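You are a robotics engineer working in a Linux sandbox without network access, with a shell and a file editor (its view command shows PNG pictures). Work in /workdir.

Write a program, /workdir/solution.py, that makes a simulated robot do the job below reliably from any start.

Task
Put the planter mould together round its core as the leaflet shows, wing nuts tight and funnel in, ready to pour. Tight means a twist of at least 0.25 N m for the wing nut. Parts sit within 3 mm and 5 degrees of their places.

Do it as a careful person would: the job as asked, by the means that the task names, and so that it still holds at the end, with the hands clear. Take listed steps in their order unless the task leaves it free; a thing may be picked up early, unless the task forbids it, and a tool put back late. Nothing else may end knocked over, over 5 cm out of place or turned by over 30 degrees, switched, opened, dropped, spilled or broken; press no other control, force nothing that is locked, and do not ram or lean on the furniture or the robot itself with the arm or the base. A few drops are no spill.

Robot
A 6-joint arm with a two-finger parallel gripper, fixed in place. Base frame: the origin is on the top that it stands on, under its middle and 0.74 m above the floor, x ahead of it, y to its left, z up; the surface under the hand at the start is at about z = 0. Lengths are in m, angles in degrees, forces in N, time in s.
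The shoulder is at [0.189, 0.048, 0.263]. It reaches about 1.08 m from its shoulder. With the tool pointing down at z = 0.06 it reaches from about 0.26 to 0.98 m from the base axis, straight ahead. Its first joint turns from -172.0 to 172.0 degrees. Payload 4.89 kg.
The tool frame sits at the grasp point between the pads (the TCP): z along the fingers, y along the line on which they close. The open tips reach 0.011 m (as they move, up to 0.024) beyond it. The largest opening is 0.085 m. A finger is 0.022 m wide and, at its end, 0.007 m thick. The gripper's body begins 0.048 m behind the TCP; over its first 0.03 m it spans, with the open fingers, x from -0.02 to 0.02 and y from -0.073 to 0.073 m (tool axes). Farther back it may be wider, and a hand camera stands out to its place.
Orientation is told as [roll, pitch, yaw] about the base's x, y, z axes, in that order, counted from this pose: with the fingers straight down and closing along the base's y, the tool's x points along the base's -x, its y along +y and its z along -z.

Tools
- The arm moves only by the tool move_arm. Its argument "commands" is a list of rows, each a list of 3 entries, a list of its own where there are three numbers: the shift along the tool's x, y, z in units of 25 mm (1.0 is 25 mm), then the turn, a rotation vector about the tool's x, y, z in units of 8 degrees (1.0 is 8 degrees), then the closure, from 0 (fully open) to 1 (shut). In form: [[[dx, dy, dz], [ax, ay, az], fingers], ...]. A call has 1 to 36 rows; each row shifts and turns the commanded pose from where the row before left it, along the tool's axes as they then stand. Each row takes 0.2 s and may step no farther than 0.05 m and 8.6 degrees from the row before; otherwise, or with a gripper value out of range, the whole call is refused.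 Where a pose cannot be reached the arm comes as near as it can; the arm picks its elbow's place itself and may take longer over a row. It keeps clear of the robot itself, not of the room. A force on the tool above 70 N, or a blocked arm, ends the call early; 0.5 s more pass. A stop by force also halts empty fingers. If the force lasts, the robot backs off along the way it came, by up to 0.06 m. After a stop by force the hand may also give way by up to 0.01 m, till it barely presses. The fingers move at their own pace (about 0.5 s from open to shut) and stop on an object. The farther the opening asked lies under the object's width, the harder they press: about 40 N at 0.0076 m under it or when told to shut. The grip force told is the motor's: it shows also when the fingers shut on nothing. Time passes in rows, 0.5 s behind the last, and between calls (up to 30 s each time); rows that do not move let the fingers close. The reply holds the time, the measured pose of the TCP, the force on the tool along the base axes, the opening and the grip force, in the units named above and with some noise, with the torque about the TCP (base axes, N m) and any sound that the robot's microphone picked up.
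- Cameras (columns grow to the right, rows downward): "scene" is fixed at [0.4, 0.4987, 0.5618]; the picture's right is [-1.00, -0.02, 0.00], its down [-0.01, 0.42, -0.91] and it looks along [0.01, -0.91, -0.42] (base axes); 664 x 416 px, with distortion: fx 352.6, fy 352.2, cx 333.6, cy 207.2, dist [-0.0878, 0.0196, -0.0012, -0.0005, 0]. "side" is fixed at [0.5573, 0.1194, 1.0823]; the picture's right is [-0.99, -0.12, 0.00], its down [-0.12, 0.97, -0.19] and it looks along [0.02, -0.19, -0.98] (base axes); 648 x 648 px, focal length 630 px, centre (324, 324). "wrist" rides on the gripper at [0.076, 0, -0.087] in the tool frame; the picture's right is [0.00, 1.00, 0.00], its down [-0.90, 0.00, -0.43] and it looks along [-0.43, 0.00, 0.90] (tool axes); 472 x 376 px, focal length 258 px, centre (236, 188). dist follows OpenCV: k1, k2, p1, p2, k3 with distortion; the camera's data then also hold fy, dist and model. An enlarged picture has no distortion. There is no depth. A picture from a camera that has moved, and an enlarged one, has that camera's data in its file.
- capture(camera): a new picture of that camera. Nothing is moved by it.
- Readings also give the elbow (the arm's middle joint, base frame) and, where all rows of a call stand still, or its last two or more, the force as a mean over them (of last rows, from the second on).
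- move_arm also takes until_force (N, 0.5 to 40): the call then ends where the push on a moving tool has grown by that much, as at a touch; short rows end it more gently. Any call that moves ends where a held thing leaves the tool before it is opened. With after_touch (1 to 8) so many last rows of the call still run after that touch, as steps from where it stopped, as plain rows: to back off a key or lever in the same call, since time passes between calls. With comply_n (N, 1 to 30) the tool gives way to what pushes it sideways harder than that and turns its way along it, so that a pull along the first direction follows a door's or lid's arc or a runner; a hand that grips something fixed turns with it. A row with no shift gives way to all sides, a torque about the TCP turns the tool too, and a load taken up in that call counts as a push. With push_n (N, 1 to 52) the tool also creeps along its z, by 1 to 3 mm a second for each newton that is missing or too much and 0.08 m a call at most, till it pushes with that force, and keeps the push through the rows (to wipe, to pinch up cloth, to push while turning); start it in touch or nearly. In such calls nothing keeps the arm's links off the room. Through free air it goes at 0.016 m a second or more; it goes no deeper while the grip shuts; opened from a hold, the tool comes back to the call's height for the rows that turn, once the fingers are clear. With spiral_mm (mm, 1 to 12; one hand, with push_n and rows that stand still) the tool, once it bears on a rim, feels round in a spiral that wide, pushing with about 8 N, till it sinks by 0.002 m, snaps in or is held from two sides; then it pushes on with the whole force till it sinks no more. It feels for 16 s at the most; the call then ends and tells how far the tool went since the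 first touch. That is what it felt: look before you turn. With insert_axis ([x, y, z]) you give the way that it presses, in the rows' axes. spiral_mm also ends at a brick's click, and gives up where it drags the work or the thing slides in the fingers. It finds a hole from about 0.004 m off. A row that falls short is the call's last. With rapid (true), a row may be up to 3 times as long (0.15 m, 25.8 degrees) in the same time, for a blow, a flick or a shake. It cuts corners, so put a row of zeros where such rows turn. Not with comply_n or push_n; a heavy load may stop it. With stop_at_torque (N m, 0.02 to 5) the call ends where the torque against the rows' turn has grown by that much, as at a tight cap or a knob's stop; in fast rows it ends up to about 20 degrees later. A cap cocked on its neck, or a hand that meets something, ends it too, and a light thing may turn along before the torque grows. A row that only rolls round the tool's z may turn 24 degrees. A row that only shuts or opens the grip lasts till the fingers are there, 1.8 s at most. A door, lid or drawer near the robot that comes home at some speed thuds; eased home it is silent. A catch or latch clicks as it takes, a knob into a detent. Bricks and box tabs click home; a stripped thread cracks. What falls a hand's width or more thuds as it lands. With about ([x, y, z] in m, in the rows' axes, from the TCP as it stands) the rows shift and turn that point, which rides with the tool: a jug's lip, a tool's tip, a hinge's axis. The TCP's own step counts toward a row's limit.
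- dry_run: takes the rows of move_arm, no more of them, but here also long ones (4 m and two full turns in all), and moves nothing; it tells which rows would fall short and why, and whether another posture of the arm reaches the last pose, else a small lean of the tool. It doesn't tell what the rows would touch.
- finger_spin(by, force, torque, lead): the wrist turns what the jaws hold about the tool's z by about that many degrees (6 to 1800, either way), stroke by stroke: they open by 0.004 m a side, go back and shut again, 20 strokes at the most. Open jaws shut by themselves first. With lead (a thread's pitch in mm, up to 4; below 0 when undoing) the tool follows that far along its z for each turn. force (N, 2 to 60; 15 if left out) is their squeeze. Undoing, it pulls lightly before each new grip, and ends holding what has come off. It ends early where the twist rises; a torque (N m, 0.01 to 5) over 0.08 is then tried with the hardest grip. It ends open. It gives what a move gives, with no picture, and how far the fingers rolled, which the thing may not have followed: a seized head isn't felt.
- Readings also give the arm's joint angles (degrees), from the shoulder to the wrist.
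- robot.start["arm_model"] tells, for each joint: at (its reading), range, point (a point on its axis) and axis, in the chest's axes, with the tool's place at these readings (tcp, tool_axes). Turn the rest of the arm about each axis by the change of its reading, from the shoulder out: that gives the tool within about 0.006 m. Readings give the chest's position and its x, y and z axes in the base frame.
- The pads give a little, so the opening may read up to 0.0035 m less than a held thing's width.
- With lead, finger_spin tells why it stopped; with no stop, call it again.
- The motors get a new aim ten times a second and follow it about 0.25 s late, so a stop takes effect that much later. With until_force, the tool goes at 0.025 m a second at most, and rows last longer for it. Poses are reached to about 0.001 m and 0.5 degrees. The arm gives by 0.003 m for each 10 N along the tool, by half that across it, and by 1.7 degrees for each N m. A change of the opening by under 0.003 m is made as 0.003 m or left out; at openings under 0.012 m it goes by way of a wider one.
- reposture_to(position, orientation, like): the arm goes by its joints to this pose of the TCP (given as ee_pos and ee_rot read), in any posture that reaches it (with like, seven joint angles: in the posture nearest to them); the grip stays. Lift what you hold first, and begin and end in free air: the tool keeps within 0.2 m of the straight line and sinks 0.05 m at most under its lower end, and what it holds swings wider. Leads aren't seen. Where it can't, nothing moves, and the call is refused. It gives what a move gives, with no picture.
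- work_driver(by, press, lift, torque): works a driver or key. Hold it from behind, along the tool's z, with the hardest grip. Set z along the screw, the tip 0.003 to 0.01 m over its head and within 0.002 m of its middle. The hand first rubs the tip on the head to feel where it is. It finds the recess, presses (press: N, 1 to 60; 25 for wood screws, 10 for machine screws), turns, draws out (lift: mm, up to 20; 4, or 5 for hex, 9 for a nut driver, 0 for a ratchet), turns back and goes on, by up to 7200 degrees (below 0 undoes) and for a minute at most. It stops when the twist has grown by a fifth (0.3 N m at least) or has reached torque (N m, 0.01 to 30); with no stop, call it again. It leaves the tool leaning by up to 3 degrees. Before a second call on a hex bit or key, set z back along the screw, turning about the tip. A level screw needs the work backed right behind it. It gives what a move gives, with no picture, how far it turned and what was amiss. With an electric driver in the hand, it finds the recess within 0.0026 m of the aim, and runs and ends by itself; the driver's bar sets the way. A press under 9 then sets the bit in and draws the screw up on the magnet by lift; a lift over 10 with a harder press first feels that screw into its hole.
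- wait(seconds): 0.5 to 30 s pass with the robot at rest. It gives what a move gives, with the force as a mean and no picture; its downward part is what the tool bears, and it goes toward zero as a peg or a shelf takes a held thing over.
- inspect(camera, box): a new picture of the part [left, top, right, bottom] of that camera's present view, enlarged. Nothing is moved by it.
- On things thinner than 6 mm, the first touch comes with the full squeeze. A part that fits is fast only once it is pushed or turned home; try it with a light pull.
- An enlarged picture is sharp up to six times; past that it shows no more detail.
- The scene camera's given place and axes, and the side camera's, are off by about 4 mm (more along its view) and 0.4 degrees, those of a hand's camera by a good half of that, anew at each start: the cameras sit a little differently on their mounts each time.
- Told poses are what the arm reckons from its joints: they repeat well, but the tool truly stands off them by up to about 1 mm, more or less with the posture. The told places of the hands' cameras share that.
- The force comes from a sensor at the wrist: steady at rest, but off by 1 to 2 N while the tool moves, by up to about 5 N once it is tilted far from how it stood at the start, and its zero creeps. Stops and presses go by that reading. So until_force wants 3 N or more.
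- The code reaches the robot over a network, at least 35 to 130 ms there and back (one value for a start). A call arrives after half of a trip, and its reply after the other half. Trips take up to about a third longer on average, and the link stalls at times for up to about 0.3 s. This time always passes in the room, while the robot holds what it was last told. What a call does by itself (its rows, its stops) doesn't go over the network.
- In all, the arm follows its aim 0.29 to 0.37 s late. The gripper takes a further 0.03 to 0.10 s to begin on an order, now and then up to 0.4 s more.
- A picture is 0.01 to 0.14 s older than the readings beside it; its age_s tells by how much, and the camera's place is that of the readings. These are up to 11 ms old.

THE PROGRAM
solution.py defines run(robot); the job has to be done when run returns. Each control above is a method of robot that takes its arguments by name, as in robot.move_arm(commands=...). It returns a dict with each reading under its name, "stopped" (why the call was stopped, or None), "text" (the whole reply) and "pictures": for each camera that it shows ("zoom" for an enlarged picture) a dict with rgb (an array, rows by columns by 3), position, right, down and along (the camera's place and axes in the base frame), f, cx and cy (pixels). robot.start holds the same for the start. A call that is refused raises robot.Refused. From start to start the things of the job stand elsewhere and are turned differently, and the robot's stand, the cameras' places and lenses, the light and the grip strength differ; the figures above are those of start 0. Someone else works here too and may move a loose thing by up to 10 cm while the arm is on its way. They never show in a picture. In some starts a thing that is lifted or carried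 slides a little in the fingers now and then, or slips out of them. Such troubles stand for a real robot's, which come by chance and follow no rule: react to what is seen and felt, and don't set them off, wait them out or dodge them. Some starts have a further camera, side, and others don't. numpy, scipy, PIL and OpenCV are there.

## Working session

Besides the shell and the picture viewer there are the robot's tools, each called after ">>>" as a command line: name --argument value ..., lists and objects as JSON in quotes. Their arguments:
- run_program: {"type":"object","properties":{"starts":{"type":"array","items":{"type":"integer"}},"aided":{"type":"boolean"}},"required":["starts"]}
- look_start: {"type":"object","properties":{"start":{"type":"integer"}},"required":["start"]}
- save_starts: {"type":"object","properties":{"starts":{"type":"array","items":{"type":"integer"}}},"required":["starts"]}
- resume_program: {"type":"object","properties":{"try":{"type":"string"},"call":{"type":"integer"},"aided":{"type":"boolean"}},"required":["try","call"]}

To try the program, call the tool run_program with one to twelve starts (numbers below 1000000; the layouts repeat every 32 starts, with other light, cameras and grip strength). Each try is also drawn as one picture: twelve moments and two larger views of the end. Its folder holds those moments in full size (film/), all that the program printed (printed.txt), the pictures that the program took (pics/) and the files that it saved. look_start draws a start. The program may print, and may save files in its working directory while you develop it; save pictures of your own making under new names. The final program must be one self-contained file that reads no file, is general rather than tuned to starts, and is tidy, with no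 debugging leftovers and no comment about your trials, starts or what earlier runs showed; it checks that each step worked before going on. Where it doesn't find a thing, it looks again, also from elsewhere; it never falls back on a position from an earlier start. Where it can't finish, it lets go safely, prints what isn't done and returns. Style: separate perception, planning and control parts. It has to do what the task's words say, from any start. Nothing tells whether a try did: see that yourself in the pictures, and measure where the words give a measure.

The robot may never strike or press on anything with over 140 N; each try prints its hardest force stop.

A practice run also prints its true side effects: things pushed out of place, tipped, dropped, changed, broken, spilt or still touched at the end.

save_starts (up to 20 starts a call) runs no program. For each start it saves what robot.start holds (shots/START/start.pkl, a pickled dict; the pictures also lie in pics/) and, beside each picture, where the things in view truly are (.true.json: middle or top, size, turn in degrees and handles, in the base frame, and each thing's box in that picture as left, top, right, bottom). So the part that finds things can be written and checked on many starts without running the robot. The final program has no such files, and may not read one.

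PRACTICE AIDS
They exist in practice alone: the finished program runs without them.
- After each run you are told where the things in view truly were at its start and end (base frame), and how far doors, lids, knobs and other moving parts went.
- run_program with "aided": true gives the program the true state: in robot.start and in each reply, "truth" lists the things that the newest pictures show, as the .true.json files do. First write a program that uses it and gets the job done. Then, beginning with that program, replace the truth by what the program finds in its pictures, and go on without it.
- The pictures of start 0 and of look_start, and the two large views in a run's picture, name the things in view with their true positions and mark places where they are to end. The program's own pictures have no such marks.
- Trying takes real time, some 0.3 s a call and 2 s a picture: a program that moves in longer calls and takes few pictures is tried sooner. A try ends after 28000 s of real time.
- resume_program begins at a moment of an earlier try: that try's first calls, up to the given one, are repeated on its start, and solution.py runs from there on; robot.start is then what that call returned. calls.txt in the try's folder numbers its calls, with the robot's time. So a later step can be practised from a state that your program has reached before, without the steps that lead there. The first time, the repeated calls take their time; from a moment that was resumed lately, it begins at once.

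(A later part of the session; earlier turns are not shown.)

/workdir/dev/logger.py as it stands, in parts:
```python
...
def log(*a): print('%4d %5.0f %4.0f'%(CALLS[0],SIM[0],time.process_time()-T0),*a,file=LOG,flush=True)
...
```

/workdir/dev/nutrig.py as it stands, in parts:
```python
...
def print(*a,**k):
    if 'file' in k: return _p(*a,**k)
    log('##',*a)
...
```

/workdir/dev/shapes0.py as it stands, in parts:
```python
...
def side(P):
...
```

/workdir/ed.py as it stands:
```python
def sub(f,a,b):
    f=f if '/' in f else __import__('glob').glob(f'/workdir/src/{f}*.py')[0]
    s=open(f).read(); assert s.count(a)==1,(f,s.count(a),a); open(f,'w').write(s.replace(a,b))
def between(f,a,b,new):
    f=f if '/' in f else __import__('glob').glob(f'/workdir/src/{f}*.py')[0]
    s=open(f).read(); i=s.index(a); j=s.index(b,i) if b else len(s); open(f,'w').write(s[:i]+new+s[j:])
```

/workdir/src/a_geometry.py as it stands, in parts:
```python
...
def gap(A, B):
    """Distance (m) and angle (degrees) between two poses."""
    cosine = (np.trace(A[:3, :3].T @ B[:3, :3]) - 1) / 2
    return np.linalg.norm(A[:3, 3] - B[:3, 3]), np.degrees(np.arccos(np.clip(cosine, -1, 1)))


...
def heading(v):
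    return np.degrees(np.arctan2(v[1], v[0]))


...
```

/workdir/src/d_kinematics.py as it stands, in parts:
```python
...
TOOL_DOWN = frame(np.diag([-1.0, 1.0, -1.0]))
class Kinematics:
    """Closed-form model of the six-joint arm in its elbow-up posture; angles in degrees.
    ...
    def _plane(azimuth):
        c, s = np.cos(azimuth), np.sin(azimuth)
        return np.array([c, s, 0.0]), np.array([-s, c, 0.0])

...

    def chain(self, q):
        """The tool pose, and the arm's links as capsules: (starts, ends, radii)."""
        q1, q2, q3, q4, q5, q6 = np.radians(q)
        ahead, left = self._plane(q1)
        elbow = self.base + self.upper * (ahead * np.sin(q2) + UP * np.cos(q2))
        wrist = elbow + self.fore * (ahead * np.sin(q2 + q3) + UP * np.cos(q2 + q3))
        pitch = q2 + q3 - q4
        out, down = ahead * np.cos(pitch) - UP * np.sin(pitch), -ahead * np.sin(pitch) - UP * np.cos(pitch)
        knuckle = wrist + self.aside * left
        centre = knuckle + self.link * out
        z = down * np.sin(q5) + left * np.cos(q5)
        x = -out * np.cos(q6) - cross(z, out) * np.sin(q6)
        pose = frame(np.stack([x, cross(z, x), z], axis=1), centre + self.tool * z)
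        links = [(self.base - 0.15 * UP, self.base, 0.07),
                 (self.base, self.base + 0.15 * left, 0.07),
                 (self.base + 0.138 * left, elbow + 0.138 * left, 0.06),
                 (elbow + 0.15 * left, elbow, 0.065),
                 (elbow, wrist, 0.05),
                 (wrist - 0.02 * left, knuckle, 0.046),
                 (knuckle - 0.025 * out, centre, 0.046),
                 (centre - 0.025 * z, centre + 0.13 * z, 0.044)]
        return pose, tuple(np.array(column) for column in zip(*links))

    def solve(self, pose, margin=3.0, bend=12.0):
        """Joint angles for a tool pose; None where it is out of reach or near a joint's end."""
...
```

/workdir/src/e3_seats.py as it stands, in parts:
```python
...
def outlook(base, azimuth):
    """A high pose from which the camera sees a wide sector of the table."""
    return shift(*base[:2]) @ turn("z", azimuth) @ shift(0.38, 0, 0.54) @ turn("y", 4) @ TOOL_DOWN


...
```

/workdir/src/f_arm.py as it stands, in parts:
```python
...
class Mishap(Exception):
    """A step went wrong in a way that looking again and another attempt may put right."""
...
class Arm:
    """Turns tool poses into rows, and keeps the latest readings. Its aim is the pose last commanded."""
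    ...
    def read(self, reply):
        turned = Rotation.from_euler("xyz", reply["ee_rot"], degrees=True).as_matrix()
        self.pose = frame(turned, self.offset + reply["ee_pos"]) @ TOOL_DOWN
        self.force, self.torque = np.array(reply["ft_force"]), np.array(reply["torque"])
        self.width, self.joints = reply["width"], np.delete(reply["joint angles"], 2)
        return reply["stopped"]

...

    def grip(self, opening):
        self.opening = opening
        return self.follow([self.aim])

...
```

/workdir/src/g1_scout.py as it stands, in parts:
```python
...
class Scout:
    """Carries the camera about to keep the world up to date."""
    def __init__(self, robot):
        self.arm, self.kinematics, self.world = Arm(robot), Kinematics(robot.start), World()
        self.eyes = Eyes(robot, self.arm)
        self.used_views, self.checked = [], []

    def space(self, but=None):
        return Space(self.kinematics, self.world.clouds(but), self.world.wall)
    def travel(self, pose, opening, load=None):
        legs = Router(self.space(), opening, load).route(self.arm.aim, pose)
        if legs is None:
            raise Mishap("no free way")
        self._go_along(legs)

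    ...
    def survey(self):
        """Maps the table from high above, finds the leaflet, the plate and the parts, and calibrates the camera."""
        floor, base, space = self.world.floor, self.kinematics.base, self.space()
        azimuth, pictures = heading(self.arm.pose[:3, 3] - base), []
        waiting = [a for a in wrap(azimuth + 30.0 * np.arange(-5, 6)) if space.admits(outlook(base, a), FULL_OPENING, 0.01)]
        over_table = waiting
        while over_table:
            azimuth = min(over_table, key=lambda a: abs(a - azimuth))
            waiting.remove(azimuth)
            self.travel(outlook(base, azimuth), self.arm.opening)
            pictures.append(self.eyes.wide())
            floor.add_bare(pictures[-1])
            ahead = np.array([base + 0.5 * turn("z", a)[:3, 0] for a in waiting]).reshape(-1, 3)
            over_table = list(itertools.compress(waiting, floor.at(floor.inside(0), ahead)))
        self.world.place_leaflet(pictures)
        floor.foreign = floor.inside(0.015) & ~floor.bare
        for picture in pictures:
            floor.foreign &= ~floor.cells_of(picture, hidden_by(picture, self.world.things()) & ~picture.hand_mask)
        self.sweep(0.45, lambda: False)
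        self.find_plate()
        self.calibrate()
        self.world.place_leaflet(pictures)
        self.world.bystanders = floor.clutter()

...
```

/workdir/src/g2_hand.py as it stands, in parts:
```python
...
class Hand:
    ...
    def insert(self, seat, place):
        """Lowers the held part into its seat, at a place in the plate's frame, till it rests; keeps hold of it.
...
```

```bash
cd /workdir && cat build.py && cat > dev/repo_test.py <<'EOF'


def run(robot):
    arm, kin = Arm(robot), Kinematics(robot.start)
    print('joints', arm.joints.round(0), 'fk err', np.round(gap(kin.chain(arm.joints)[0], arm.pose), 4))
    az = heading(arm.pose[:3, 3] - kin.base)
    for name, pose in (('outlook', outlook(kin.base, az)), ('same', arm.pose)):
        q = kin.solve(pose)
        if q is None:
            print(name, 'no solution'); continue
        rpy = Rotation.from_matrix((pose @ TOOL_DOWN)[:3, :3]).as_euler('xyz', degrees=True)
        try:
            r = robot.reposture_to(position=pose[:3, 3].tolist(), orientation=rpy.tolist(), like=np.insert(q, 2, 0).tolist())
            print(name, 'want', q.round(0), 'got', r['joint angles'], r['stopped'], r['time_s'])
            break
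        except robot.Refused as e:
            print(name, 'want', q.round(0), 'refused', e)
EOF
python3 build.py dev/repo_test.py; python3 - <<'EOF'
import json,glob,numpy as np
for n in range(32):
    for f in glob.glob('/workdir/runs/0[2-4]*_start*/log.txt'):
        if int(f.split('start')[1].split('/')[0])%32==n:
            L=[l for l in open(f) if ' leaflet ' in l and 'wall' in l]
            if len(L)>1:
                a,d=map(float,L[-1].split('wall')[1].split()[:2]); print(n,int(a),round(d-0.07*np.cos(np.radians(a)),2),end=' | '); break
EOF
```

```text
import glob,sys
src=''.join(open(f).read() for f in sorted(glob.glob('/workdir/src/*.py')))
for f in sys.argv[1:]: src+='\n\n'+open(f).read()
open('/workdir/solution.py','w').write(src); compile(src,'solution.py','exec'); print(src.count('\n'),'lines')
2502 lines
0 -89 0.64 | 1 45 0.62 | 2 0 0.61 | 3 45 0.59 | 4 0 0.62 | 5 0 0.61 | 6 0 0.57 | 7 0 0.62 | 8 45 0.58 | 9 -89 0.64 | 10 45 0.48 | 11 -90 0.67 | 12 0 0.57 | 13 45 0.58 | 14 45 0.62 | 15 -90 0.64 | 16 179 0.31 | 17 -90 0.62 | 18 0 0.6 | 19 0 0.61 | 20 45 0.62 | 21 45 0.64 | 22 -90 0.63 | 23 0 0.61 | 26 0 0.56 | 27 -90 0.68 | 28 90 0.64 | 29 -90 0.64 | 30 0 0.57 | 31 -90 0.64 | 
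```

>>> resume_program --try "048_start1200" --call 1

```text
start 1200: the program ran to its end; ended at 4 s after 1 calls; force stops 0; side effects: none; picture: runs/053_start1200/film.png
truly, at the start (base frame, m): clamping plate middle [0.29, 0.592, 0.067], turned -102.0 degrees; foot piece middle [0.069, 0.358, 0.017], turned -92.0 degrees; core middle [0.301, 0.39, 0.03], turned 80.0 degrees; side piece middle [-0.028, 0.885, 0.033], turned -101.0 degrees; side piece middle [0.039, 0.697, 0.033], turned 18.0 degrees; side piece middle [0.076, 0.79, 0.033], turned -5.0 degrees; side piece middle [0.063, 0.888, 0.033], turned -143.0 degrees; collar middle [-0.023, 0.224, 0.017], turned 13.0 degrees; clamp bar middle [0.092, 0.543, 0.007], turned -108.0 degrees; sprue funnel middle [0.19, 0.36, 0.024], turned 50.0 degrees; wing nut middle [0.214, 0.939, 0.008], turned 57.0 degrees; wing nut middle [0.404, 0.869, 0.008], turned 47.0 degrees
truly, at the end (base frame, m): clamping plate middle [0.29, 0.592, 0.067], turned -102.0 degrees; foot piece middle [0.069, 0.358, 0.017], turned -92.0 degrees; core middle [0.301, 0.39, 0.03], turned 80.0 degrees; side piece middle [-0.028, 0.885, 0.033], turned -101.0 degrees; side piece middle [0.039, 0.697, 0.033], turned 18.0 degrees; side piece middle [0.076, 0.79, 0.033], turned -5.0 degrees; side piece middle [0.063, 0.888, 0.033], turned -143.0 degrees; collar middle [-0.023, 0.224, 0.017], turned 13.0 degrees; clamp bar middle [0.092, 0.543, 0.007], turned -108.0 degrees; sprue funnel middle [0.19, 0.36, 0.024], turned 50.0 degrees; wing nut middle [0.214, 0.939, 0.008], turned 57.0 degrees; wing nut middle [0.404, 0.869, 0.008], turned 47.0 degrees
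joints [-94. -85.  69. -16.  90. -94.] fk err [0.0003 0.1   ]
outlook want [ 49. -14.  87.  70.  91. -20.] got [-91.7, -72.9, 0.0, 62.7, -6.1, 91.4, -160.8] None 3.9
```

```bash
cd /workdir && python3 - <<'EOF'
from ed import *
sub('d_k','''    def chain(self, q):''','''    def way_to_own_posture(self, q, azimuth):
        """Joint angles, in small steps, that lead from a posture with the shoulder or the wrist turned over to this model's.

        The arm stands up, turns till the free azimuth is on its left, and rolls its wrist over toward that side.
        """
        if q[4] > 0 and (self.chain(q)[0][:3, 3] - self.base) @ self._plane(np.radians(q[0]))[0] > 0:
            return []
        turned, pitch = np.clip(azimuth - 60, -60, 45), q[1] + q[2] - q[3]
        arms = [(q[0], np.clip(q[1], -30, 5), 45), (turned, 0, 45), (turned, 5, 75)]
        way = [q, *(np.r_[arm, np.clip(arm[1] + arm[2] - pitch, *self.limits[3] + (5, -5)), q[4:]] for arm in arms)]
        way.append(np.r_[arms[-1], 80, 90, q[5]])
        return [step for a, b in zip(way, way[1:]) for step in np.linspace(a, b, int(np.abs(b - a).max() / 28 + 1.9))[1:]]

    def chain(self, q):''')
sub('f_arm','''    def grip(self, opening):''','''    def take_posture(self, joints, pose):
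        """Goes by the joints to the given angles, at which the tool has the given pose."""
        angles = Rotation.from_matrix((pose @ TOOL_DOWN)[:3, :3]).as_euler("xyz", degrees=True)
        try:
            reply = self.robot.reposture_to(position=pose[:3, 3].tolist(), orientation=angles.tolist(),
                                            like=np.insert(joints, 2, 0).tolist())
        except self.robot.Refused as refusal:
            raise Mishap(f"a change of posture was refused: {refusal}")
        stopped = self.read(reply)
        self.aim = self.pose
        if stopped or np.abs(self.joints - joints).max() > 20:
            raise Mishap("the arm did not take the posture asked for")

    def grip(self, opening):''')
sub('g1','''        self.used_views, self.checked = [], []
''','''        self.used_views, self.checked = [], []
        self.first_azimuth = heading(self.arm.pose[:3, 3] - self.kinematics.base)
''')
sub('g1','''        azimuth, pictures = heading(self.arm.pose[:3, 3] - base), []
''','''        azimuth, pictures = self.first_azimuth, []
        for joints in self.kinematics.way_to_own_posture(self.arm.joints, azimuth):
            self.arm.take_posture(joints, self.kinematics.chain(joints)[0])
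''')
EOF
cat > dev/repo_test.py <<'EOF'


def run(robot):
    s = Scout(robot); arm, kin = s.arm, s.kinematics
    print('joints', arm.joints.round(0))
    for q in kin.way_to_own_posture(arm.joints, s.first_azimuth):
        try:
            arm.take_posture(q, kin.chain(q)[0])
        except Mishap as e:
            print(e, q.round(0), arm.joints.round(0)); return
        print(int(np.abs(q-arm.joints).max()), end=' ')
    s.travel(outlook(kin.base, s.first_azimuth), arm.opening)
    print('end', arm.joints.round(0), kin.solve(arm.pose).round(0))
    raise SystemExit
EOF
sed -i '/raise SystemExit/d' dev/repo_test.py; python3 build.py dev/repo_test.py; grep -n -B24 -A8 "passed its limit" runs/048_start1172/log.txt | cut -c1-220 | head -50; grep -n "pick wing\|## " runs/048_start1172/log.txt | cut -c1-200 | tail -14
```

```text
2527 lines
500- 541   944  119    mv 1  z23.1 off [-0.3 -0.2  0.1  0.1 -0.1 -0.1] F [ 0.4 -1.2  0.9] Tz 0.00 w41.8 q6 -81 
501- 542   945  119    mv 1  z23.1 off [-0.3 -0.2  0.1  0.1 -0.1 -0.1] F [ 0.3 -0.9  0.9] Tz 0.00 w41.8 q6 -81 
502- 546   956  119    mv 3  z153.1 off [-0.4  0.1 -0.5 -0.2  0.2  0.1] F [ 0.4 -3.5  1.3] Tz 0.37 w41.8 q6 5 
503- 547   956  119   fit o172 held wing 0.85  [-0.1 -1.2 -1.5  0.8  0.9  0.2]
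504- 548   956  119   fit o173 locate_mould plat 0.81/0.74  [-0.8  1.5 -0.8  0.   0.  -0.2]
505- 548   956  119 ## Trying again: the wing nut has slid too far in the fingers.
506- 549   958  119    mv 1  z164.8 off [-0.4  0.1 -0.3 -0.2  0.2  0.1] F [ 0.8 -3.7  0.8] Tz 0.32 w41.8 q6 5 
507- 552   970  120    mv 11 {'until_force': 5} z23.1 off [-0.3  0.7  0.2 -0.2  0.1 -0. ] F [ 0.2 -1.1  1.3] Tz 0.00 w41.8 q6 -81 STOP stopped in row 11: the force on the tool changed by as much 
508- 553   971  120    mv 1  z23.1 off [-0.3  0.7  0.2 -0.2  0.1 -0. ] F [ 0.5 -0.8  0.5] Tz 0.00 w56.5 q6 -81 
509- 554   973  120 == ADVANCE wing nut rss 398
510- 555   975  120  see [ 822. -430.    6.] 0.33 True tilt 0
511- 557   975  121   rec o174 0.76 wing@822,-431,7 y140 r2 like 0.90
512- 557   975  121  observed o175 eye [ 763. -489.  330.]  foreign 461 | funn@375,-179,23 y0 r0, wing@822,-431,7 y140 r2
513- 558   978  121  see [ 822. -431.    7.] 0.28 True tilt 0
514- 560   978  122   rec o176 0.74 wing@822,-431,8 y140 r2 like 0.90
515- 560   978  122  observed o177 eye [ 803. -498.  284.]  foreign 461 | funn@375,-179,23 y0 r0, wing@822,-431,8 y140 r2
516- 560   978  124  plan width 42 slant 62 tilt 36>62 final effort 444
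517- 563   991  125   fit o178 pick wing 0.79/0.79  [-0.4  0.8 -1.6  1.1  1.7  0.1]
518- 564   995  125    mv 13 {'until_force': 8} z45.1 off [-0.2  0.1  0.3 -0.   0.1  0.1] F [ 0.4 -0.7  1. ] Tz 0.00 w56.5 q6 81 
519- 565   997  125    mv 6 {'until_force': 8} z25.0 off [-0.8  0.4  0.5 -0.2  0.3  0.2] F [ 0.5 -0.9  0.8] Tz -0.01 w56.5 q6 81 
520- 566   999  125    mv 7 {'until_force': 4} z18.9 off [-0.6  0.2  0.2 -0.1  0.3  0.2] F [ 0.7 -0.3  1.6] Tz 0.00 w56.9 q6 81 STOP stopped in row 7: the force on the tool changed by as much a
521- 567  1000  125    mv 1  z21.1 off [-0.6  0.3 -0.  -0.2  0.3  0.2] F [ 0.5 -0.3  0.9] Tz -0.02 w56.5 q6 81 
522- 568  1001  125    mv 1  z21.3 off [-0.5  0.3  0.2 -0.1  0.3  0.2] F [ 0.2 -1.   0.9] Tz -0.02 w43.2 q6 81 
523- 569  1002  125    mv 1  z21.3 off [-0.5  0.3  0.2 -0.1  0.3  0.2] F [ 0.5 -0.9  0.9] Tz -0.01 w43.2 q6 81 
524: 572  1012  125    mv 22  z165.0 off [ 0.  0.  0. -0. -0. -0.] F [ 1.1  5.5 11.3] Tz -0.15 w42.8 q6 -2 STOP stopped in row 20: the force on the tool passed its limit at
525: 572  1012  125    TEXT stops so far: 1, the hardest at 123 N / stopped in row 20: the force on the tool passed its limit at 123 N (the readings are from after the stop); the commanded pose is now the measured one q 
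526: 572  1012  125 ## Trying again: stopped on the way: stopped in row 20: the force on the tool passed its limit at 123 N (the readings are from after the stop); the commanded pose is now the measured one.
527- 573  1013  125    mv 1  z174.7 off [ 0.   0.1 -0.3  0.4 -0.3  0.2] F [ 1.8 -0.7  2.5] Tz 0.16 w42.8 q6 -3 
528- 576  1024  126    mv 11 {'until_force': 5} z21.0 off [ 0.   0.  -0.1  0.   0.1 -0. ] F [ 0.7 -1.   1.6] Tz 0.00 w42.8 q6 81 STOP stopped in row 11: the force on the tool changed by as much 
529- 577  1025  126    mv 1  z21.0 off [ 0.   0.1 -0.1  0.   0.1 -0. ] F [ 0.5 -0.7  1. ] Tz 0.00 w56.5 q6 81 
530- 578  1027  126 == ADVANCE wing nut rss 398
531- 579  1029  126  see [ 823. -428.    6.] 0.33 True tilt 0
532- 581  1029  126   rec o179 0.62 wing@824,-428,8 y143 r2 like 0.88
533- 581  1029  126  observed o180 eye [ 845. -347.  329.]  foreign 461 | funn@375,-179,23 y0 r0, wing@824,-428,8 y143 r2
534- 582  1034  127  see [ 824. -428.    8.] 0.28 True tilt 20
361: 385   657  105 ## Trying again: the wing nut lies otherwise than planned for.
368: 390   667  107   fit o155 pick wing 0.77/0.77  [-0.2  0.3 -1.1  0.4 -2.   0.4]
463: 501   866  110 ## A wing nut is down and tight at 0.53 N m.
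470: 507   879  113   fit o164 pick wing 0.73/0.76  [-0.1  0.2 -1.2 -1.  -1.7 -0.3]
481: 520   902  114 ## Trying again: the wing nut has slid too far in the fingers.
493: 534   933  119   fit o171 pick wing 0.82/0.82  [-0.1 -0.  -0.7  1.8  0.8 -0.6]
505: 548   956  119 ## Trying again: the wing nut has slid too far in the fingers.
517: 563   991  125   fit o178 pick wing 0.79/0.79  [-0.4  0.8 -1.6  1.1  1.7  0.1]
526: 572  1012  125 ## Trying again: stopped on the way: stopped in row 20: the force on the tool passed its limit at 123 N (the readings are from after the stop); the commanded pose is now the measur
538: 586  1042  130   fit o183 pick wing 0.80/0.85  [ 0.4 -0.2 -1.1 -0.4 -1.3  0.6]
547: 598  1071  140 ## Trying again: the wing nut has slid too far in the fingers.
560: 614  1103  145   fit o190 pick wing 0.76/0.76  [ 0.7  0.8 -1.  -0.8  0.1  0.6]
656: 727  1300  148 ## A wing nut is down and tight at 0.58 N m.
675: 747  1329  151 ## The mould is assembled, the wing nuts are tight and the funnel is in.
```

>>> run_program --starts '[1200,2064,1424,2096]'

```text
start 1200: the program ran to its end; ended at 3 s after 3 calls; force stops 0; side effects: none; picture: runs/054_start1200/film.png
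truly, at the start (base frame, m): clamping plate middle [0.29, 0.592, 0.067], turned -102.0 degrees; foot piece middle [0.069, 0.358, 0.017], turned -92.0 degrees; core middle [0.301, 0.39, 0.03], turned 80.0 degrees; side piece middle [-0.028, 0.885, 0.033], turned -101.0 degrees; side piece middle [0.039, 0.697, 0.033], turned 18.0 degrees; side piece middle [0.076, 0.79, 0.033], turned -5.0 degrees; side piece middle [0.063, 0.888, 0.033], turned -143.0 degrees; collar middle [-0.023, 0.224, 0.017], turned 13.0 degrees; clamp bar middle [0.092, 0.543, 0.007], turned -108.0 degrees; sprue funnel middle [0.19, 0.36, 0.024], turned 50.0 degrees; wing nut middle [0.214, 0.939, 0.008], turned 57.0 degrees; wing nut middle [0.404, 0.869, 0.008], turned 47.0 degrees
truly, at the end (base frame, m): clamping plate middle [0.29, 0.592, 0.067], turned -102.0 degrees; foot piece middle [0.069, 0.358, 0.017], turned -92.0 degrees; core middle [0.301, 0.39, 0.03], turned 80.0 degrees; side piece middle [-0.028, 0.885, 0.033], turned -101.0 degrees; side piece middle [0.039, 0.697, 0.033], turned 18.0 degrees; side piece middle [0.076, 0.79, 0.033], turned -5.0 degrees; side piece middle [0.063, 0.888, 0.033], turned -143.0 degrees; collar middle [-0.023, 0.224, 0.017], turned 13.0 degrees; clamp bar middle [0.092, 0.543, 0.007], turned -108.0 degrees; sprue funnel middle [0.19, 0.36, 0.024], turned 50.0 degrees; wing nut middle [0.214, 0.939, 0.008], turned 57.0 degrees; wing nut middle [0.404, 0.869, 0.008], turned 47.0 degrees
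joints [-94. -85.  69. -16.  90. -94.]
0 a change of posture was refused: it found no way there; nothing moved [-94. -30.  45.  15.  90. -94.] [-94. -58.  57.  -0.  90. -94.]

start 2064: the program ran to its end; ended at 4 s after 4 calls; force stops 0; side effects: none; picture: runs/054_start2064/film.png
truly, at the start (base frame, m): clamping plate middle [0.29, 0.592, 0.067], turned -102.0 degrees; foot piece middle [0.069, 0.358, 0.017], turned -92.0 degrees; core middle [0.301, 0.39, 0.03], turned 80.0 degrees; side piece middle [-0.028, 0.885, 0.033], turned -101.0 degrees; side piece middle [0.039, 0.697, 0.033], turned 18.0 degrees; side piece middle [0.076, 0.79, 0.033], turned -5.0 degrees; side piece middle [0.063, 0.888, 0.033], turned -143.0 degrees; collar middle [-0.023, 0.224, 0.017], turned 13.0 degrees; clamp bar middle [0.092, 0.543, 0.007], turned -108.0 degrees; sprue funnel middle [0.19, 0.36, 0.024], turned 50.0 degrees; wing nut middle [0.214, 0.939, 0.008], turned 57.0 degrees; wing nut middle [0.404, 0.869, 0.008], turned 47.0 degrees
truly, at the end (base frame, m): clamping plate middle [0.29, 0.592, 0.067], turned -102.0 degrees; foot piece middle [0.069, 0.358, 0.017], turned -92.0 degrees; core middle [0.301, 0.39, 0.03], turned 80.0 degrees; side piece middle [-0.028, 0.885, 0.033], turned -101.0 degrees; side piece middle [0.039, 0.697, 0.033], turned 18.0 degrees; side piece middle [0.076, 0.79, 0.033], turned -5.0 degrees; side piece middle [0.063, 0.888, 0.033], turned -143.0 degrees; collar middle [-0.023, 0.224, 0.017], turned 13.0 degrees; clamp bar middle [0.092, 0.543, 0.007], turned -108.0 degrees; sprue funnel middle [0.19, 0.36, 0.024], turned 50.0 degrees; wing nut middle [0.214, 0.939, 0.008], turned 57.0 degrees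; wing nut middle [0.404, 0.869, 0.008], turned 47.0 degrees
joints [-111.  -90.   46.  -44.   90. -111.]
0 0 a change of posture was refused: it found no way there; nothing moved [-111.  -30.   45.   15.   90. -111.] [-110.  -50.   46.   -5.   90. -110.]

start 1424: the program crashed; ended at 21 s after 15 calls; force stops 0; side effects: none; picture: runs/054_start1424/film.png
truly, at the start (base frame, m): clamping plate middle [0.294, 0.592, 0.067], turned -102.0 degrees; foot piece middle [0.072, 0.358, 0.017], turned -92.0 degrees; core middle [0.304, 0.39, 0.03], turned 80.0 degrees; side piece middle [-0.024, 0.885, 0.033], turned -101.0 degrees; side piece middle [0.042, 0.697, 0.033], turned 18.0 degrees; side piece middle [0.079, 0.79, 0.033], turned -5.0 degrees; side piece middle [0.066, 0.888, 0.033], turned -143.0 degrees; collar middle [-0.02, 0.225, 0.017], turned 13.0 degrees; clamp bar middle [0.095, 0.543, 0.007], turned -108.0 degrees; sprue funnel middle [0.193, 0.36, 0.024], turned 50.0 degrees; wing nut middle [0.218, 0.939, 0.008], turned 57.0 degrees; wing nut middle [0.407, 0.869, 0.008], turned 47.0 degrees; leaflet middle [-0.133, 0.526, 0.133], turned 88.0 degrees
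truly, at the end (base frame, m): clamping plate middle [0.294, 0.592, 0.067], turned -102.0 degrees; foot piece middle [0.072, 0.358, 0.017], turned -92.0 degrees; core middle [0.304, 0.39, 0.03], turned 80.0 degrees; side piece middle [-0.024, 0.885, 0.033], turned -101.0 degrees; side piece middle [0.042, 0.697, 0.033], turned 18.0 degrees; side piece middle [0.079, 0.79, 0.033], turned -5.0 degrees; side piece middle [0.066, 0.888, 0.033], turned -143.0 degrees; collar middle [-0.02, 0.225, 0.017], turned 13.0 degrees; clamp bar middle [0.095, 0.543, 0.007], turned -108.0 degrees; sprue funnel middle [0.193, 0.36, 0.024], turned 50.0 degrees; wing nut middle [0.218, 0.939, 0.008], turned 57.0 degrees; wing nut middle [0.407, 0.869, 0.008], turned 47.0 degrees
joints [102.  14.  76. 270. -90. -78.]
0 0 0 0 0 0 0 0 0 0 0 0 0 Traceback (most recent call last):
  File "<frozen runpy>", line 203, in _run_module_as_main
  File "<frozen runpy>", line 88, in _run_code
  File "solution.py", line 2526, in run
    s.travel(outlook(kin.base, s.first_azimuth), arm.opening)
    ~~~~~~~~^^^^^^^^^^^^^^^^^^^^^^^^^^^^^^^^^^^^^^^^^^^^^^^^^
  File "solution.py", line 1880, in travel
    self._go_along(legs)
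    ~~~~~~~~~~~~~~^^^^^^
  File "solution.py", line 1889, in _go_along
    raise Mishap(f"stopped on the way: {stopped}")
<run_path>.Mishap: stopped on the way: the arm fell short

start 2096: the program ran to its end; ended at 23 s after 15 calls; force stops 0; side effects: none; picture: runs/054_start2096/film.png
truly, at the start (base frame, m): clamping plate middle [0.29, 0.592, 0.067], turned -102.0 degrees; foot piece middle [0.069, 0.358, 0.017], turned -92.0 degrees; core middle [0.301, 0.39, 0.03], turned 80.0 degrees; side piece middle [-0.028, 0.885, 0.033], turned -101.0 degrees; side piece middle [0.039, 0.697, 0.033], turned 18.0 degrees; side piece middle [0.076, 0.79, 0.033], turned -5.0 degrees; side piece middle [0.063, 0.888, 0.033], turned -143.0 degrees; collar middle [-0.023, 0.224, 0.017], turned 13.0 degrees; clamp bar middle [0.092, 0.543, 0.007], turned -108.0 degrees; sprue funnel middle [0.19, 0.36, 0.024], turned 50.0 degrees; wing nut middle [0.214, 0.939, 0.008], turned 57.0 degrees; wing nut middle [0.404, 0.869, 0.008], turned 47.0 degrees
truly, at the end (base frame, m): clamping plate middle [0.29, 0.592, 0.067], turned -102.0 degrees; foot piece middle [0.069, 0.358, 0.017], turned -92.0 degrees; core middle [0.301, 0.39, 0.03], turned 80.0 degrees; side piece middle [-0.028, 0.885, 0.033], turned -101.0 degrees; side piece middle [0.039, 0.697, 0.033], turned 18.0 degrees; side piece middle [0.076, 0.79, 0.033], turned -5.0 degrees; side piece middle [0.063, 0.888, 0.033], turned -143.0 degrees; collar middle [-0.023, 0.224, 0.017], turned 13.0 degrees; clamp bar middle [0.092, 0.543, 0.007], turned -108.0 degrees; sprue funnel middle [0.19, 0.36, 0.024], turned 50.0 degrees; wing nut middle [0.214, 0.939, 0.008], turned 57.0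 degrees; wing nut middle [0.404, 0.869, 0.008], turned 47.0 degrees
joints [  44.   46.   45.  271.  -90. -136.]
0 0 0 0 0 0 0 0 0 0 0 0 0 end [ 37. -14.  87.  70.  91. -20.] [ 37. -14.  87.  70.  91. -20.]
```

```bash
cd /workdir && cat > dev/repo_test.py <<'EOF'


def run(robot):
    s = Scout(robot); arm, kin = s.arm, s.kinematics
    home = arm.joints.copy(); print('joints', home.round(0))
    def attempt(a):
        q = np.r_[a, a[1] + a[2], 90, home[5]]
        P = kin.chain(q)[0]
        rad = (P[:3, 3] - kin.base) @ kin._plane(np.radians(q[0]))[0]
        try:
            arm.take_posture(q, P); res = 'ok'
        except Mishap as e:
            res = 'REFUSED' if 'refused' in str(e) else 'OTHER %s' % arm.joints.round(0)
        print(a, 'radial %.3f z %.2f' % (rad, P[2, 3]), res)
        if res != 'REFUSED':
            try: arm.take_posture(home, kin.chain(home)[0])
            except Mishap as e: print('  no way back', e, arm.joints.round(0))
    for a in [(-94,-45,45),(-94,-38,45),(-94,-45,65),(-94,-22,45),(-94,-35,75),(-60,-45,45),(-60,-38,45),(-60,-30,45),(-60,-22,45),(-60,-15,45),(-60,-35,75),(-60,-30,80),(-30,-22,45),(-30,-30,80)]:
        attempt(a)
EOF
python3 build.py dev/repo_test.py; sed -n 466,482p runs/048_start1172/log.txt | cut -c1-200;  sed -n 536,562p runs/048_start1172/log.txt | cut -c1-200; ls runs/048_start1172 | head -50 | tr '\n' ' '
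```

```text
2533 lines
 504   870  111   rec o162 0.81 wing@824,-431,8 y140 r1 like 0.93
 505   870  112   rec - 0.10 core@1056,-224,17 y-15 r1 like 0.52
 505   870  112  observed o163 eye [ 754. -412.  284.]  foreign 461 | funn@375,-179,23 y0 r0, wing@824,-431,8 y140 r1
 505   870  113  plan width 42 slant 77 tilt 20>77 final effort 161
 507   879  113   fit o164 pick wing 0.73/0.76  [-0.1  0.2 -1.2 -1.  -1.7 -0.3]
 508   882  113    mv 9 {'until_force': 8} z45.9 off [ 0.6  0.5  0.4  0.  -0.4  0. ] F [ 0.7 -0.4  1. ] Tz 0.01 w57.2 q6 96 
 509   884  113    mv 6 {'until_force': 8} z26.2 off [ 0.7 -0.4  0.7  0.1 -0.2  0. ] F [ 0.  -0.4  0.9] Tz 0.01 w57.2 q6 96 
 510   886  113    mv 7 {'until_force': 4} z20.9 off [ 0.6  0.  -0.   0.  -0.3  0.1] F [-0.2  0.2  3.5] Tz 0.01 w51.1 q6 96 STOP stopped in row 7: the force on the tool changed by as much a
 511   887  113    mv 1  z21.7 off [ 0.5  0.  -1.7  0.  -0.3  0.1] F [0.3 0.  1. ] Tz 0.02 w56.5 q6 96 
 512   888  113    mv 1  z24.0 off [ 0.6  0.  -1.1  0.  -0.3  0.1] F [ 0.1 -0.2  0.6] Tz 0.00 w56.5 q6 96 
 513   889  113    mv 1  z23.0 off [ 0.8 -0.3 -1.5  0.  -0.3  0.1] F [-0.1 -0.3  0.3] Tz 0.02 w56.5 q6 96 
 514   890  113    mv 1  z23.1 off [ 0.8 -0.3 -1.4  0.  -0.3  0.1] F [ 0.4 -0.3  1.2] Tz 0.01 w42.1 q6 96 
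 515   892  113    mv 1  z23.1 off [ 0.8 -0.3 -1.4  0.  -0.3  0.1] F [0.1 0.1 1.1] Tz 0.02 w42.1 q6 96 
 519   902  114   fit o165 held wing 0.74/0.74  [ 0.4  0.5 -0.9 -0.5 -0.4 -0.5]
 520   902  114   fit o166 locate_mould plat 0.68/0.70  [-0.  -1.7 -0.2  0.   0.  -0. ]
 520   902  114 ## Trying again: the wing nut has slid too far in the fingers.
 521   903  114    mv 1  z162.5 off [ 0.4  0.5  0.1 -0.1  0.3  0. ] F [1.8 0.5 2.5] Tz 0.18 w42.1 q6 2 
 584  1034  128  observed o182 eye [ 801. -326.  272.]  foreign 461 | funn@375,-179,23 y0 r0, wing@824,-428,8 y142 r2
 584  1034  130  plan width 42 slant 56 tilt 42>56 final effort 445
 586  1042  130   fit o183 pick wing 0.80/0.85  [ 0.4 -0.2 -1.1 -0.4 -1.3  0.6]
 587  1046  130    mv 12 {'until_force': 8} z44.9 off [ 0.  -0.8 -0.2 -0.3  0.1  0.4] F [ 0.5 -0.9  0.9] Tz 0.00 w56.5 q6 -97 
 588  1048  130    mv 5 {'until_force': 8} z26.1 off [ 0.3 -0.6 -0.7 -0.3 -0.1  0.2] F [ 0.7 -0.8  1. ] Tz -0.01 w56.5 q6 -97 
 589  1050  130    mv 6 {'until_force': 4} z20.8 off [ 0.1 -0.5  0.1 -0.2  0.   0.3] F [ 0.5 -1.6  1.9] Tz -0.01 w56.5 q6 -97 STOP stopped in row 6: the force on the tool changed by as much a
 590  1051  130    mv 1  z22.9 off [ 0.  -0.6 -0.  -0.3 -0.1  0.2] F [ 0.1 -1.4  0.6] Tz 0.00 w56.5 q6 -97 
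 591  1052  130    mv 1  z23.2 off [ 0.  -0.4  0.3 -0.2  0.   0.3] F [ 0.4 -1.5  1. ] Tz 0.00 w43.2 q6 -97 
 592  1054  130    mv 1  z23.2 off [ 0.  -0.4  0.3 -0.2  0.   0.3] F [ 0.2 -1.   1. ] Tz 0.01 w43.2 q6 -97 
 597  1071  140   fit o184 held wing 0.83/0.83  [ 0.5  0.1 -0.8  0.2 -0.4 -0. ]
 598  1071  140   fit o185 locate_mould plat 0.69/0.71  [ 0.4  0.7 -0.3  0.   0.  -0.1]
 598  1071  140 ## Trying again: the wing nut has slid too far in the fingers.
 599  1073  140    mv 1  z165.0 off [-0.6 -0.1 -0.7 -0.3  0.1  0.1] F [ 1.5 -1.7  2. ] Tz 0.22 w43.2 q6 -135 
 603  1084  140    mv 11 {'until_force': 5} z22.9 off [-1.  -0.5  2.  -0.1  0.1  0.1] F [-0.4 -0.7  4.4] Tz 0.02 w43.2 q6 -96 
 604  1086  140    mv 1  z21.0 off [-1.  -0.6  0.1 -0.1  0.1  0.1] F [ 0.3 -1.1  1.1] Tz 0.01 w55.4 q6 -96 
 605  1087  140 == ADVANCE wing nut rss 398
 606  1089  140  see [ 823. -429.    6.] 0.33 True tilt 1
 608  1089  141   rec o186 0.76 wing@824,-429,8 y141 r2 like 0.90
 608  1089  141  observed o187 eye [ 764. -488.  331.]  foreign 461 | funn@375,-179,23 y0 r0, wing@824,-429,8 y141 r2
 609  1094  142  see [ 824. -429.    8.] 0.28 True tilt 20
 611  1094  142   rec - 0.25 core@1082,-229,17 y119 r1 like 0.73
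 612  1094  143   rec o188 0.75 wing@823,-429,7 y142 r2 like 0.86
 612  1094  143  observed o189 eye [ 708. -492.  261.]  foreign 461 | funn@375,-179,23 y0 r0, wing@823,-429,7 y142 r2
 612  1094  145  plan width 42 slant 83 tilt 14>83 final effort 288
 614  1103  145   fit o190 pick wing 0.76/0.76  [ 0.7  0.8 -1.  -0.8  0.1  0.6]
 615  1106  145    mv 8 {'until_force': 8} z46.2 off [-0.6 -0.6  0.7 -0.3  0.   0.1] F [ 0.1 -0.1  1. ] Tz 0.02 w55.4 q6 106 
 616  1108  145    mv 6 {'until_force': 8} z25.7 off [-0.  -0.2  0.5 -0.6  0.1  0.2] F [ 0.2 -0.3  0.7] Tz 0.02 w55.4 q6 106 
calls.txt film film.png log.txt o001_survey.jpg o001_survey.pkl o002_survey.jpg o002_survey.pkl o003_survey.jpg o003_survey.pkl o004_survey.jpg o004_survey.pkl o005_rec.jpg o005_rec.pkl o006_locate_mould.jpg o006_locate_mould.pkl o007_rec.jpg o007_rec.pkl o008_rec.jpg o008_rec.pkl o009_rec.jpg o009_rec.pkl o010_rec.jpg o010_rec.pkl o011_rec.jpg o011_rec.pkl o012_rec.jpg o012_rec.pkl o013_rec.jpg o013_rec.pkl o014_rec.jpg o014_rec.pkl o015_wide.jpg o015_wide.pkl o016_rec.jpg o016_rec.pkl o017_rec.jpg o017_rec.pkl o018_rec.jpg o018_rec.pkl o019_rec.jpg o019_rec.pkl o020_wide.jpg o020_wide.pkl o021_rec.jpg o021_rec.pkl o022_wide.jpg o022_wide.pkl o023_wide.jpg o023_wide.pkl 
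```

>>> resume_program --try "054_start1200" --call 2

```text
start 1200: the program ran to its end; ended at 71 s after 28 calls; force stops 0; side effects: none; picture: runs/055_start1200/film.png
truly, at the start (base frame, m): clamping plate middle [0.29, 0.592, 0.067], turned -102.0 degrees; foot piece middle [0.069, 0.358, 0.017], turned -92.0 degrees; core middle [0.301, 0.39, 0.03], turned 80.0 degrees; side piece middle [-0.028, 0.885, 0.033], turned -101.0 degrees; side piece middle [0.039, 0.697, 0.033], turned 18.0 degrees; side piece middle [0.076, 0.79, 0.033], turned -5.0 degrees; side piece middle [0.063, 0.888, 0.033], turned -143.0 degrees; collar middle [-0.023, 0.224, 0.017], turned 13.0 degrees; clamp bar middle [0.092, 0.543, 0.007], turned -108.0 degrees; sprue funnel middle [0.19, 0.36, 0.024], turned 50.0 degrees; wing nut middle [0.214, 0.939, 0.008], turned 57.0 degrees; wing nut middle [0.404, 0.869, 0.008], turned 47.0 degrees
truly, at the end (base frame, m): clamping plate middle [0.29, 0.592, 0.067], turned -102.0 degrees; foot piece middle [0.069, 0.358, 0.017], turned -92.0 degrees; core middle [0.301, 0.39, 0.03], turned 80.0 degrees; side piece middle [-0.028, 0.885, 0.033], turned -101.0 degrees; side piece middle [0.039, 0.697, 0.033], turned 18.0 degrees; side piece middle [0.076, 0.79, 0.033], turned -5.0 degrees; side piece middle [0.063, 0.888, 0.033], turned -143.0 degrees; collar middle [-0.023, 0.224, 0.017], turned 13.0 degrees; clamp bar middle [0.092, 0.543, 0.007], turned -108.0 degrees; sprue funnel middle [0.19, 0.36, 0.024], turned 50.0 degrees; wing nut middle [0.214, 0.939, 0.008], turned 57.0 degrees; wing nut middle [0.404, 0.869, 0.008], turned 47.0 degrees
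joints [-94. -58.  57.  -0.  90. -94.]
(-94, -45, 45) radial -0.201 z 0.71 ok
(-94, -38, 45) radial -0.114 z 0.75 ok
(-94, -45, 65) radial -0.066 z 0.69 ok
(-94, -22, 45) radial 0.094 z 0.78 OTHER [-124.  -31.   35.    4.   90. -124.]
(-94, -35, 75) radial 0.108 z 0.67 OTHER [-50. -36.  75.  40.  90. -49.]
  no way back the arm did not take the posture asked for [ 32. -22.  77.  55.  90.  32.]
(-60, -45, 45) radial -0.201 z 0.71 REFUSED
(-60, -38, 45) radial -0.114 z 0.75 OTHER [-30. -29.  55.  27.  91. -64.]
  no way back the arm did not take the posture asked for [ 32. -22.  77.  55.  90.  32.]
(-60, -30, 45) radial -0.011 z 0.77 ok
  no way back the arm did not take the posture asked for [ 32. -22.  77.  54.  90.  32.]
(-60, -22, 45) radial 0.094 z 0.78 ok
  no way back the arm did not take the posture asked for [ 32. -22.  76.  54.  91.  32.]
(-60, -15, 45) radial 0.186 z 0.77 ok
  no way back the arm did not take the posture asked for [ 32. -22.  76.  54.  91.  32.]
(-60, -35, 75) radial 0.108 z 0.67 ok
  no way back the arm did not take the posture asked for [ 32. -22.  77.  55.  90.  32.]
(-60, -30, 80) radial 0.188 z 0.64 ok
  no way back the arm did not take the posture asked for [ 32. -22.  77.  55.  90.  32.]
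(-30, -22, 45) radial 0.094 z 0.78 ok
  no way back the arm did not take the posture asked for [ 32. -22.  77.  55.  90.  32.]
(-30, -30, 80) radial 0.188 z 0.64 ok
  no way back the arm did not take the posture asked for [ 32. -22.  77.  55.  90.  32.]
```

```bash
cd /workdir && python3 - <<'EOF'
from ed import *
between('d_k','    def way_to_own_posture','    def chain(self, q):','''    def way_to_own_posture(self, q, azimuth):
        """Joint angles, step by step, that lead from a posture with the shoulder or the wrist turned over to this model's.

        The hand crosses low over the base, the arm turns till the free azimuth is on its left, and the wrist rolls over there.
        """
        behind = (self.chain(q)[0][:3, 3] - self.base) @ self._plane(np.radians(q[0]))[0] < 0
        if q[4] > 0 and not behind:
            return []
        pitch, turned = q[1] + q[2] - q[3], (np.clip(azimuth - 60, -60, 45), -5, 75)
        arms = [(q[0], -62, 85), (q[0], -45, 100), turned] if behind else [turned]
        way = [q, *(np.r_[arm, np.clip(arm[1] + arm[2] - pitch, *self.limits[3] + (5, -5)), q[4:]] for arm in arms)]
        way.append(np.r_[turned, 70, 90, q[5]])
        return [step for a, b in zip(way, way[1:]) for step in np.linspace(a, b, int(np.abs(b - a).max() / 36 + 1.9))[1:]]

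''')
EOF
cat > dev/repo_test.py <<'EOF'


def run(robot):
    s = Scout(robot); arm, kin = s.arm, s.kinematics
    print('joints', arm.joints.round(0))
    for q in kin.way_to_own_posture(arm.joints, s.first_azimuth):
        try:
            arm.take_posture(q, kin.chain(q)[0])
        except Mishap as e:
            print(e, q.round(0), arm.joints.round(0)); return
        print(int(np.abs(q-arm.joints).max()), end=' ')
    print('end', arm.joints.round(0), kin.solve(arm.pose).round(0))
EOF
python3 build.py dev/repo_test.py; grep -n "def \|wrapm" dev/logger.py | cut -c1-200
```

```text
2527 lines
5:def log(*a): print('%4d %5.0f %4.0f'%(CALLS[0],SIM[0],time.process_time()-T0),*a,file=LOG,flush=True)
7:def print(*a,**k):
10:def dpose(A,B): return np.r_[(B[:3,3]-A[:3,3])*1e3,np.degrees(rotation_vector(B@inverse(A)))]
11:def where(p):
14:def snap(name,pic,parts,others=(),extra=None):
29:    def __init__(s,*a,**k):
34:def locate(parts,picture,spread,others,about=None):
40:def recognise(picture,blob,hidden,others,kinds):
47:def recognise_stray(witnesses,kind,known,middle):
51:def wrapm(cls,name,before=None,after=None):
53:    def g(s,*a,**k):
59:def _read(s,r,reply):
61:wrapm(Arm,'read',after=_read)
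62:def _follow(s,r,poses,**k):
66:wrapm(Arm,'follow',after=_follow)
67:def _obs(s,pic,*a,**k):
69:wrapm(World,'observe',after=_obs)
70:wrapm(World,'place_leaflet',after=lambda s,r,pics: log('leaflet',where(s.leaflet) if s.leaflet else None,'wall %.1f %.3f'%(heading(s.wall[0]),s.wall[1]),[snap('survey',p,s.things()) for p in pics] 
71:wrapm(Scout,'go_to_see',after=lambda s,r,t,d,**k: log(' see',(t*1e3).round(),d,r,'tilt %.0f'%angle_between(s.arm.pose[:3,2],-UP)))
72:wrapm(Scout,'sweep',before=lambda s,d,done,everywhere=False,kind=None: None if done() else log('sweep',d,everywhere))
73:wrapm(Scout,'stray_at',before=lambda s,k,p,but=None: log(' stray_at',k.name,(p*1e3).round(),'second look' if but else ''))
74:wrapm(Eyes,'align',after=lambda s,r,*a: log('align',s.arm.offset*1e3,s.mount[:3,3]*1e3))
75:wrapm(Job,'advance',before=lambda s,seat: log('== ADVANCE',seat.kind.name,'rss',resource.getrusage(resource.RUSAGE_SELF).ru_maxrss//1024))
77:wrapm(Planner,'__init__',before=lambda s,sp,part,*a: LAST.__setitem__(0,part))
78:def _plan(s,r):
82:wrapm(Planner,'first_transfer',after=_plan)
83:def _route(s,r,a,b):
86:wrapm(Router,'route',after=_route)
87:wrapm(Hand,'shove',before=lambda s,p,a,b: log(' SHOVE',where(p),((b-a)[:3,3]*1e3).round()))
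88:wrapm(Hand,'_lower',after=lambda s,r,seat,goal,h,e,f: log('  lowered',f,dpose(goal,s.part.pose).round(1)))
89:def _nutlook(s,r,seat):
91:wrapm(NutDriver,'_look',after=_nutlook)
92:wrapm(NutDriver,'_pull_tight',after=lambda s,r,idle: log('  TIGHT',r,'%.2f'%(s.arm.torque[2]-idle)))
94:    def __init__(s,r): s.r=r; s.start=r.start; s.Refused=r.Refused
95:    def __getattr__(s,n):
96:        def f(**k):
100:def run(robot):
```

>>> run_program --starts '[1200,2064,1424]'

```text
start 1200: the program ran to its end; ended at 5 s after 3 calls; force stops 0; side effects: none; picture: runs/056_start1200/film.png
truly, at the start (base frame, m): clamping plate middle [0.29, 0.592, 0.067], turned -102.0 degrees; foot piece middle [0.069, 0.358, 0.017], turned -92.0 degrees; core middle [0.301, 0.39, 0.03], turned 80.0 degrees; side piece middle [-0.028, 0.885, 0.033], turned -101.0 degrees; side piece middle [0.039, 0.697, 0.033], turned 18.0 degrees; side piece middle [0.076, 0.79, 0.033], turned -5.0 degrees; side piece middle [0.063, 0.888, 0.033], turned -143.0 degrees; collar middle [-0.023, 0.224, 0.017], turned 13.0 degrees; clamp bar middle [0.092, 0.543, 0.007], turned -108.0 degrees; sprue funnel middle [0.19, 0.36, 0.024], turned 50.0 degrees; wing nut middle [0.214, 0.939, 0.008], turned 57.0 degrees; wing nut middle [0.404, 0.869, 0.008], turned 47.0 degrees
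truly, at the end (base frame, m): clamping plate middle [0.29, 0.592, 0.067], turned -102.0 degrees; foot piece middle [0.069, 0.358, 0.017], turned -92.0 degrees; core middle [0.301, 0.39, 0.03], turned 80.0 degrees; side piece middle [-0.028, 0.885, 0.033], turned -101.0 degrees; side piece middle [0.039, 0.697, 0.033], turned 18.0 degrees; side piece middle [0.076, 0.79, 0.033], turned -5.0 degrees; side piece middle [0.063, 0.888, 0.033], turned -143.0 degrees; collar middle [-0.023, 0.224, 0.017], turned 13.0 degrees; clamp bar middle [0.092, 0.543, 0.007], turned -108.0 degrees; sprue funnel middle [0.19, 0.36, 0.024], turned 50.0 degrees; wing nut middle [0.214, 0.939, 0.008], turned 57.0 degrees; wing nut middle [0.404, 0.869, 0.008], turned 47.0 degrees
joints [-94. -85.  69. -16.  90. -94.]
1 the arm did not take the posture asked for [-94. -45. 100.  55.  90. -94.] [-125.  -65.   93.   28.   89. -125.]

start 2064: the program ran to its end; ended at 11 s after 7 calls; force stops 0; side effects: none; picture: runs/056_start2064/film.png
truly, at the start (base frame, m): clamping plate middle [0.29, 0.592, 0.067], turned -102.0 degrees; foot piece middle [0.069, 0.358, 0.017], turned -92.0 degrees; core middle [0.301, 0.39, 0.03], turned 80.0 degrees; side piece middle [-0.028, 0.885, 0.033], turned -101.0 degrees; side piece middle [0.039, 0.697, 0.033], turned 18.0 degrees; side piece middle [0.076, 0.79, 0.033], turned -5.0 degrees; side piece middle [0.063, 0.888, 0.033], turned -143.0 degrees; collar middle [-0.023, 0.224, 0.017], turned 13.0 degrees; clamp bar middle [0.092, 0.543, 0.007], turned -108.0 degrees; sprue funnel middle [0.19, 0.36, 0.024], turned 50.0 degrees; wing nut middle [0.214, 0.939, 0.008], turned 57.0 degrees; wing nut middle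 [0.404, 0.869, 0.008], turned 47.0 degrees
truly, at the end (base frame, m): clamping plate middle [0.29, 0.592, 0.067], turned -102.0 degrees; foot piece middle [0.069, 0.358, 0.017], turned -92.0 degrees; core middle [0.301, 0.39, 0.03], turned 80.0 degrees; side piece middle [-0.028, 0.885, 0.033], turned -101.0 degrees; side piece middle [0.039, 0.697, 0.033], turned 18.0 degrees; side piece middle [0.076, 0.79, 0.033], turned -5.0 degrees; side piece middle [0.063, 0.888, 0.033], turned -143.0 degrees; collar middle [-0.023, 0.224, 0.017], turned 13.0 degrees; clamp bar middle [0.092, 0.543, 0.007], turned -108.0 degrees; sprue funnel middle [0.19, 0.36, 0.024], turned 50.0 degrees; wing nut middle [0.214, 0.939, 0.008], turned 57.0 degrees; wing nut middle [0.404, 0.869, 0.008], turned 47.0 degrees
joints [-111.  -90.   46.  -44.   90. -111.]
0 1 9 0 0 0 end [  -3.   -5.   75.   70.   90. -110.] [  -3.   -5.   75.   70.   90. -110.]

start 1424: the program ran to its end; ended at 11 s after 8 calls; force stops 0; side effects: none; picture: runs/056_start1424/film.png
truly, at the start (base frame, m): clamping plate middle [0.294, 0.592, 0.067], turned -102.0 degrees; foot piece middle [0.072, 0.358, 0.017], turned -92.0 degrees; core middle [0.304, 0.39, 0.03], turned 80.0 degrees; side piece middle [-0.024, 0.885, 0.033], turned -101.0 degrees; side piece middle [0.042, 0.697, 0.033], turned 18.0 degrees; side piece middle [0.079, 0.79, 0.033], turned -5.0 degrees; side piece middle [0.066, 0.888, 0.033], turned -143.0 degrees; collar middle [-0.02, 0.225, 0.017], turned 13.0 degrees; clamp bar middle [0.095, 0.543, 0.007], turned -108.0 degrees; sprue funnel middle [0.193, 0.36, 0.024], turned 50.0 degrees; wing nut middle [0.218, 0.939, 0.008], turned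 57.0 degrees; wing nut middle [0.407, 0.869, 0.008], turned 47.0 degrees; leaflet middle [-0.133, 0.526, 0.133], turned 88.0 degrees
truly, at the end (base frame, m): clamping plate middle [0.294, 0.592, 0.067], turned -102.0 degrees; foot piece middle [0.072, 0.358, 0.017], turned -92.0 degrees; core middle [0.304, 0.39, 0.03], turned 80.0 degrees; side piece middle [-0.024, 0.885, 0.033], turned -101.0 degrees; side piece middle [0.042, 0.697, 0.033], turned 18.0 degrees; side piece middle [0.079, 0.79, 0.033], turned -5.0 degrees; side piece middle [0.066, 0.888, 0.033], turned -143.0 degrees; collar middle [-0.02, 0.225, 0.017], turned 13.0 degrees; clamp bar middle [0.095, 0.543, 0.007], turned -108.0 degrees; sprue funnel middle [0.193, 0.36, 0.024], turned 50.0 degrees; wing nut middle [0.218, 0.939, 0.008], turned 57.0 degrees; wing nut middle [0.407, 0.869, 0.008], turned 47.0 degrees
joints [102.  14.  76. 270. -90. -78.]
0 0 0 0 0 0 0 end [ 45.  -5.  75.  70.  90. -78.] [ 45.  -5.  75.  70.  90. -78.]
```

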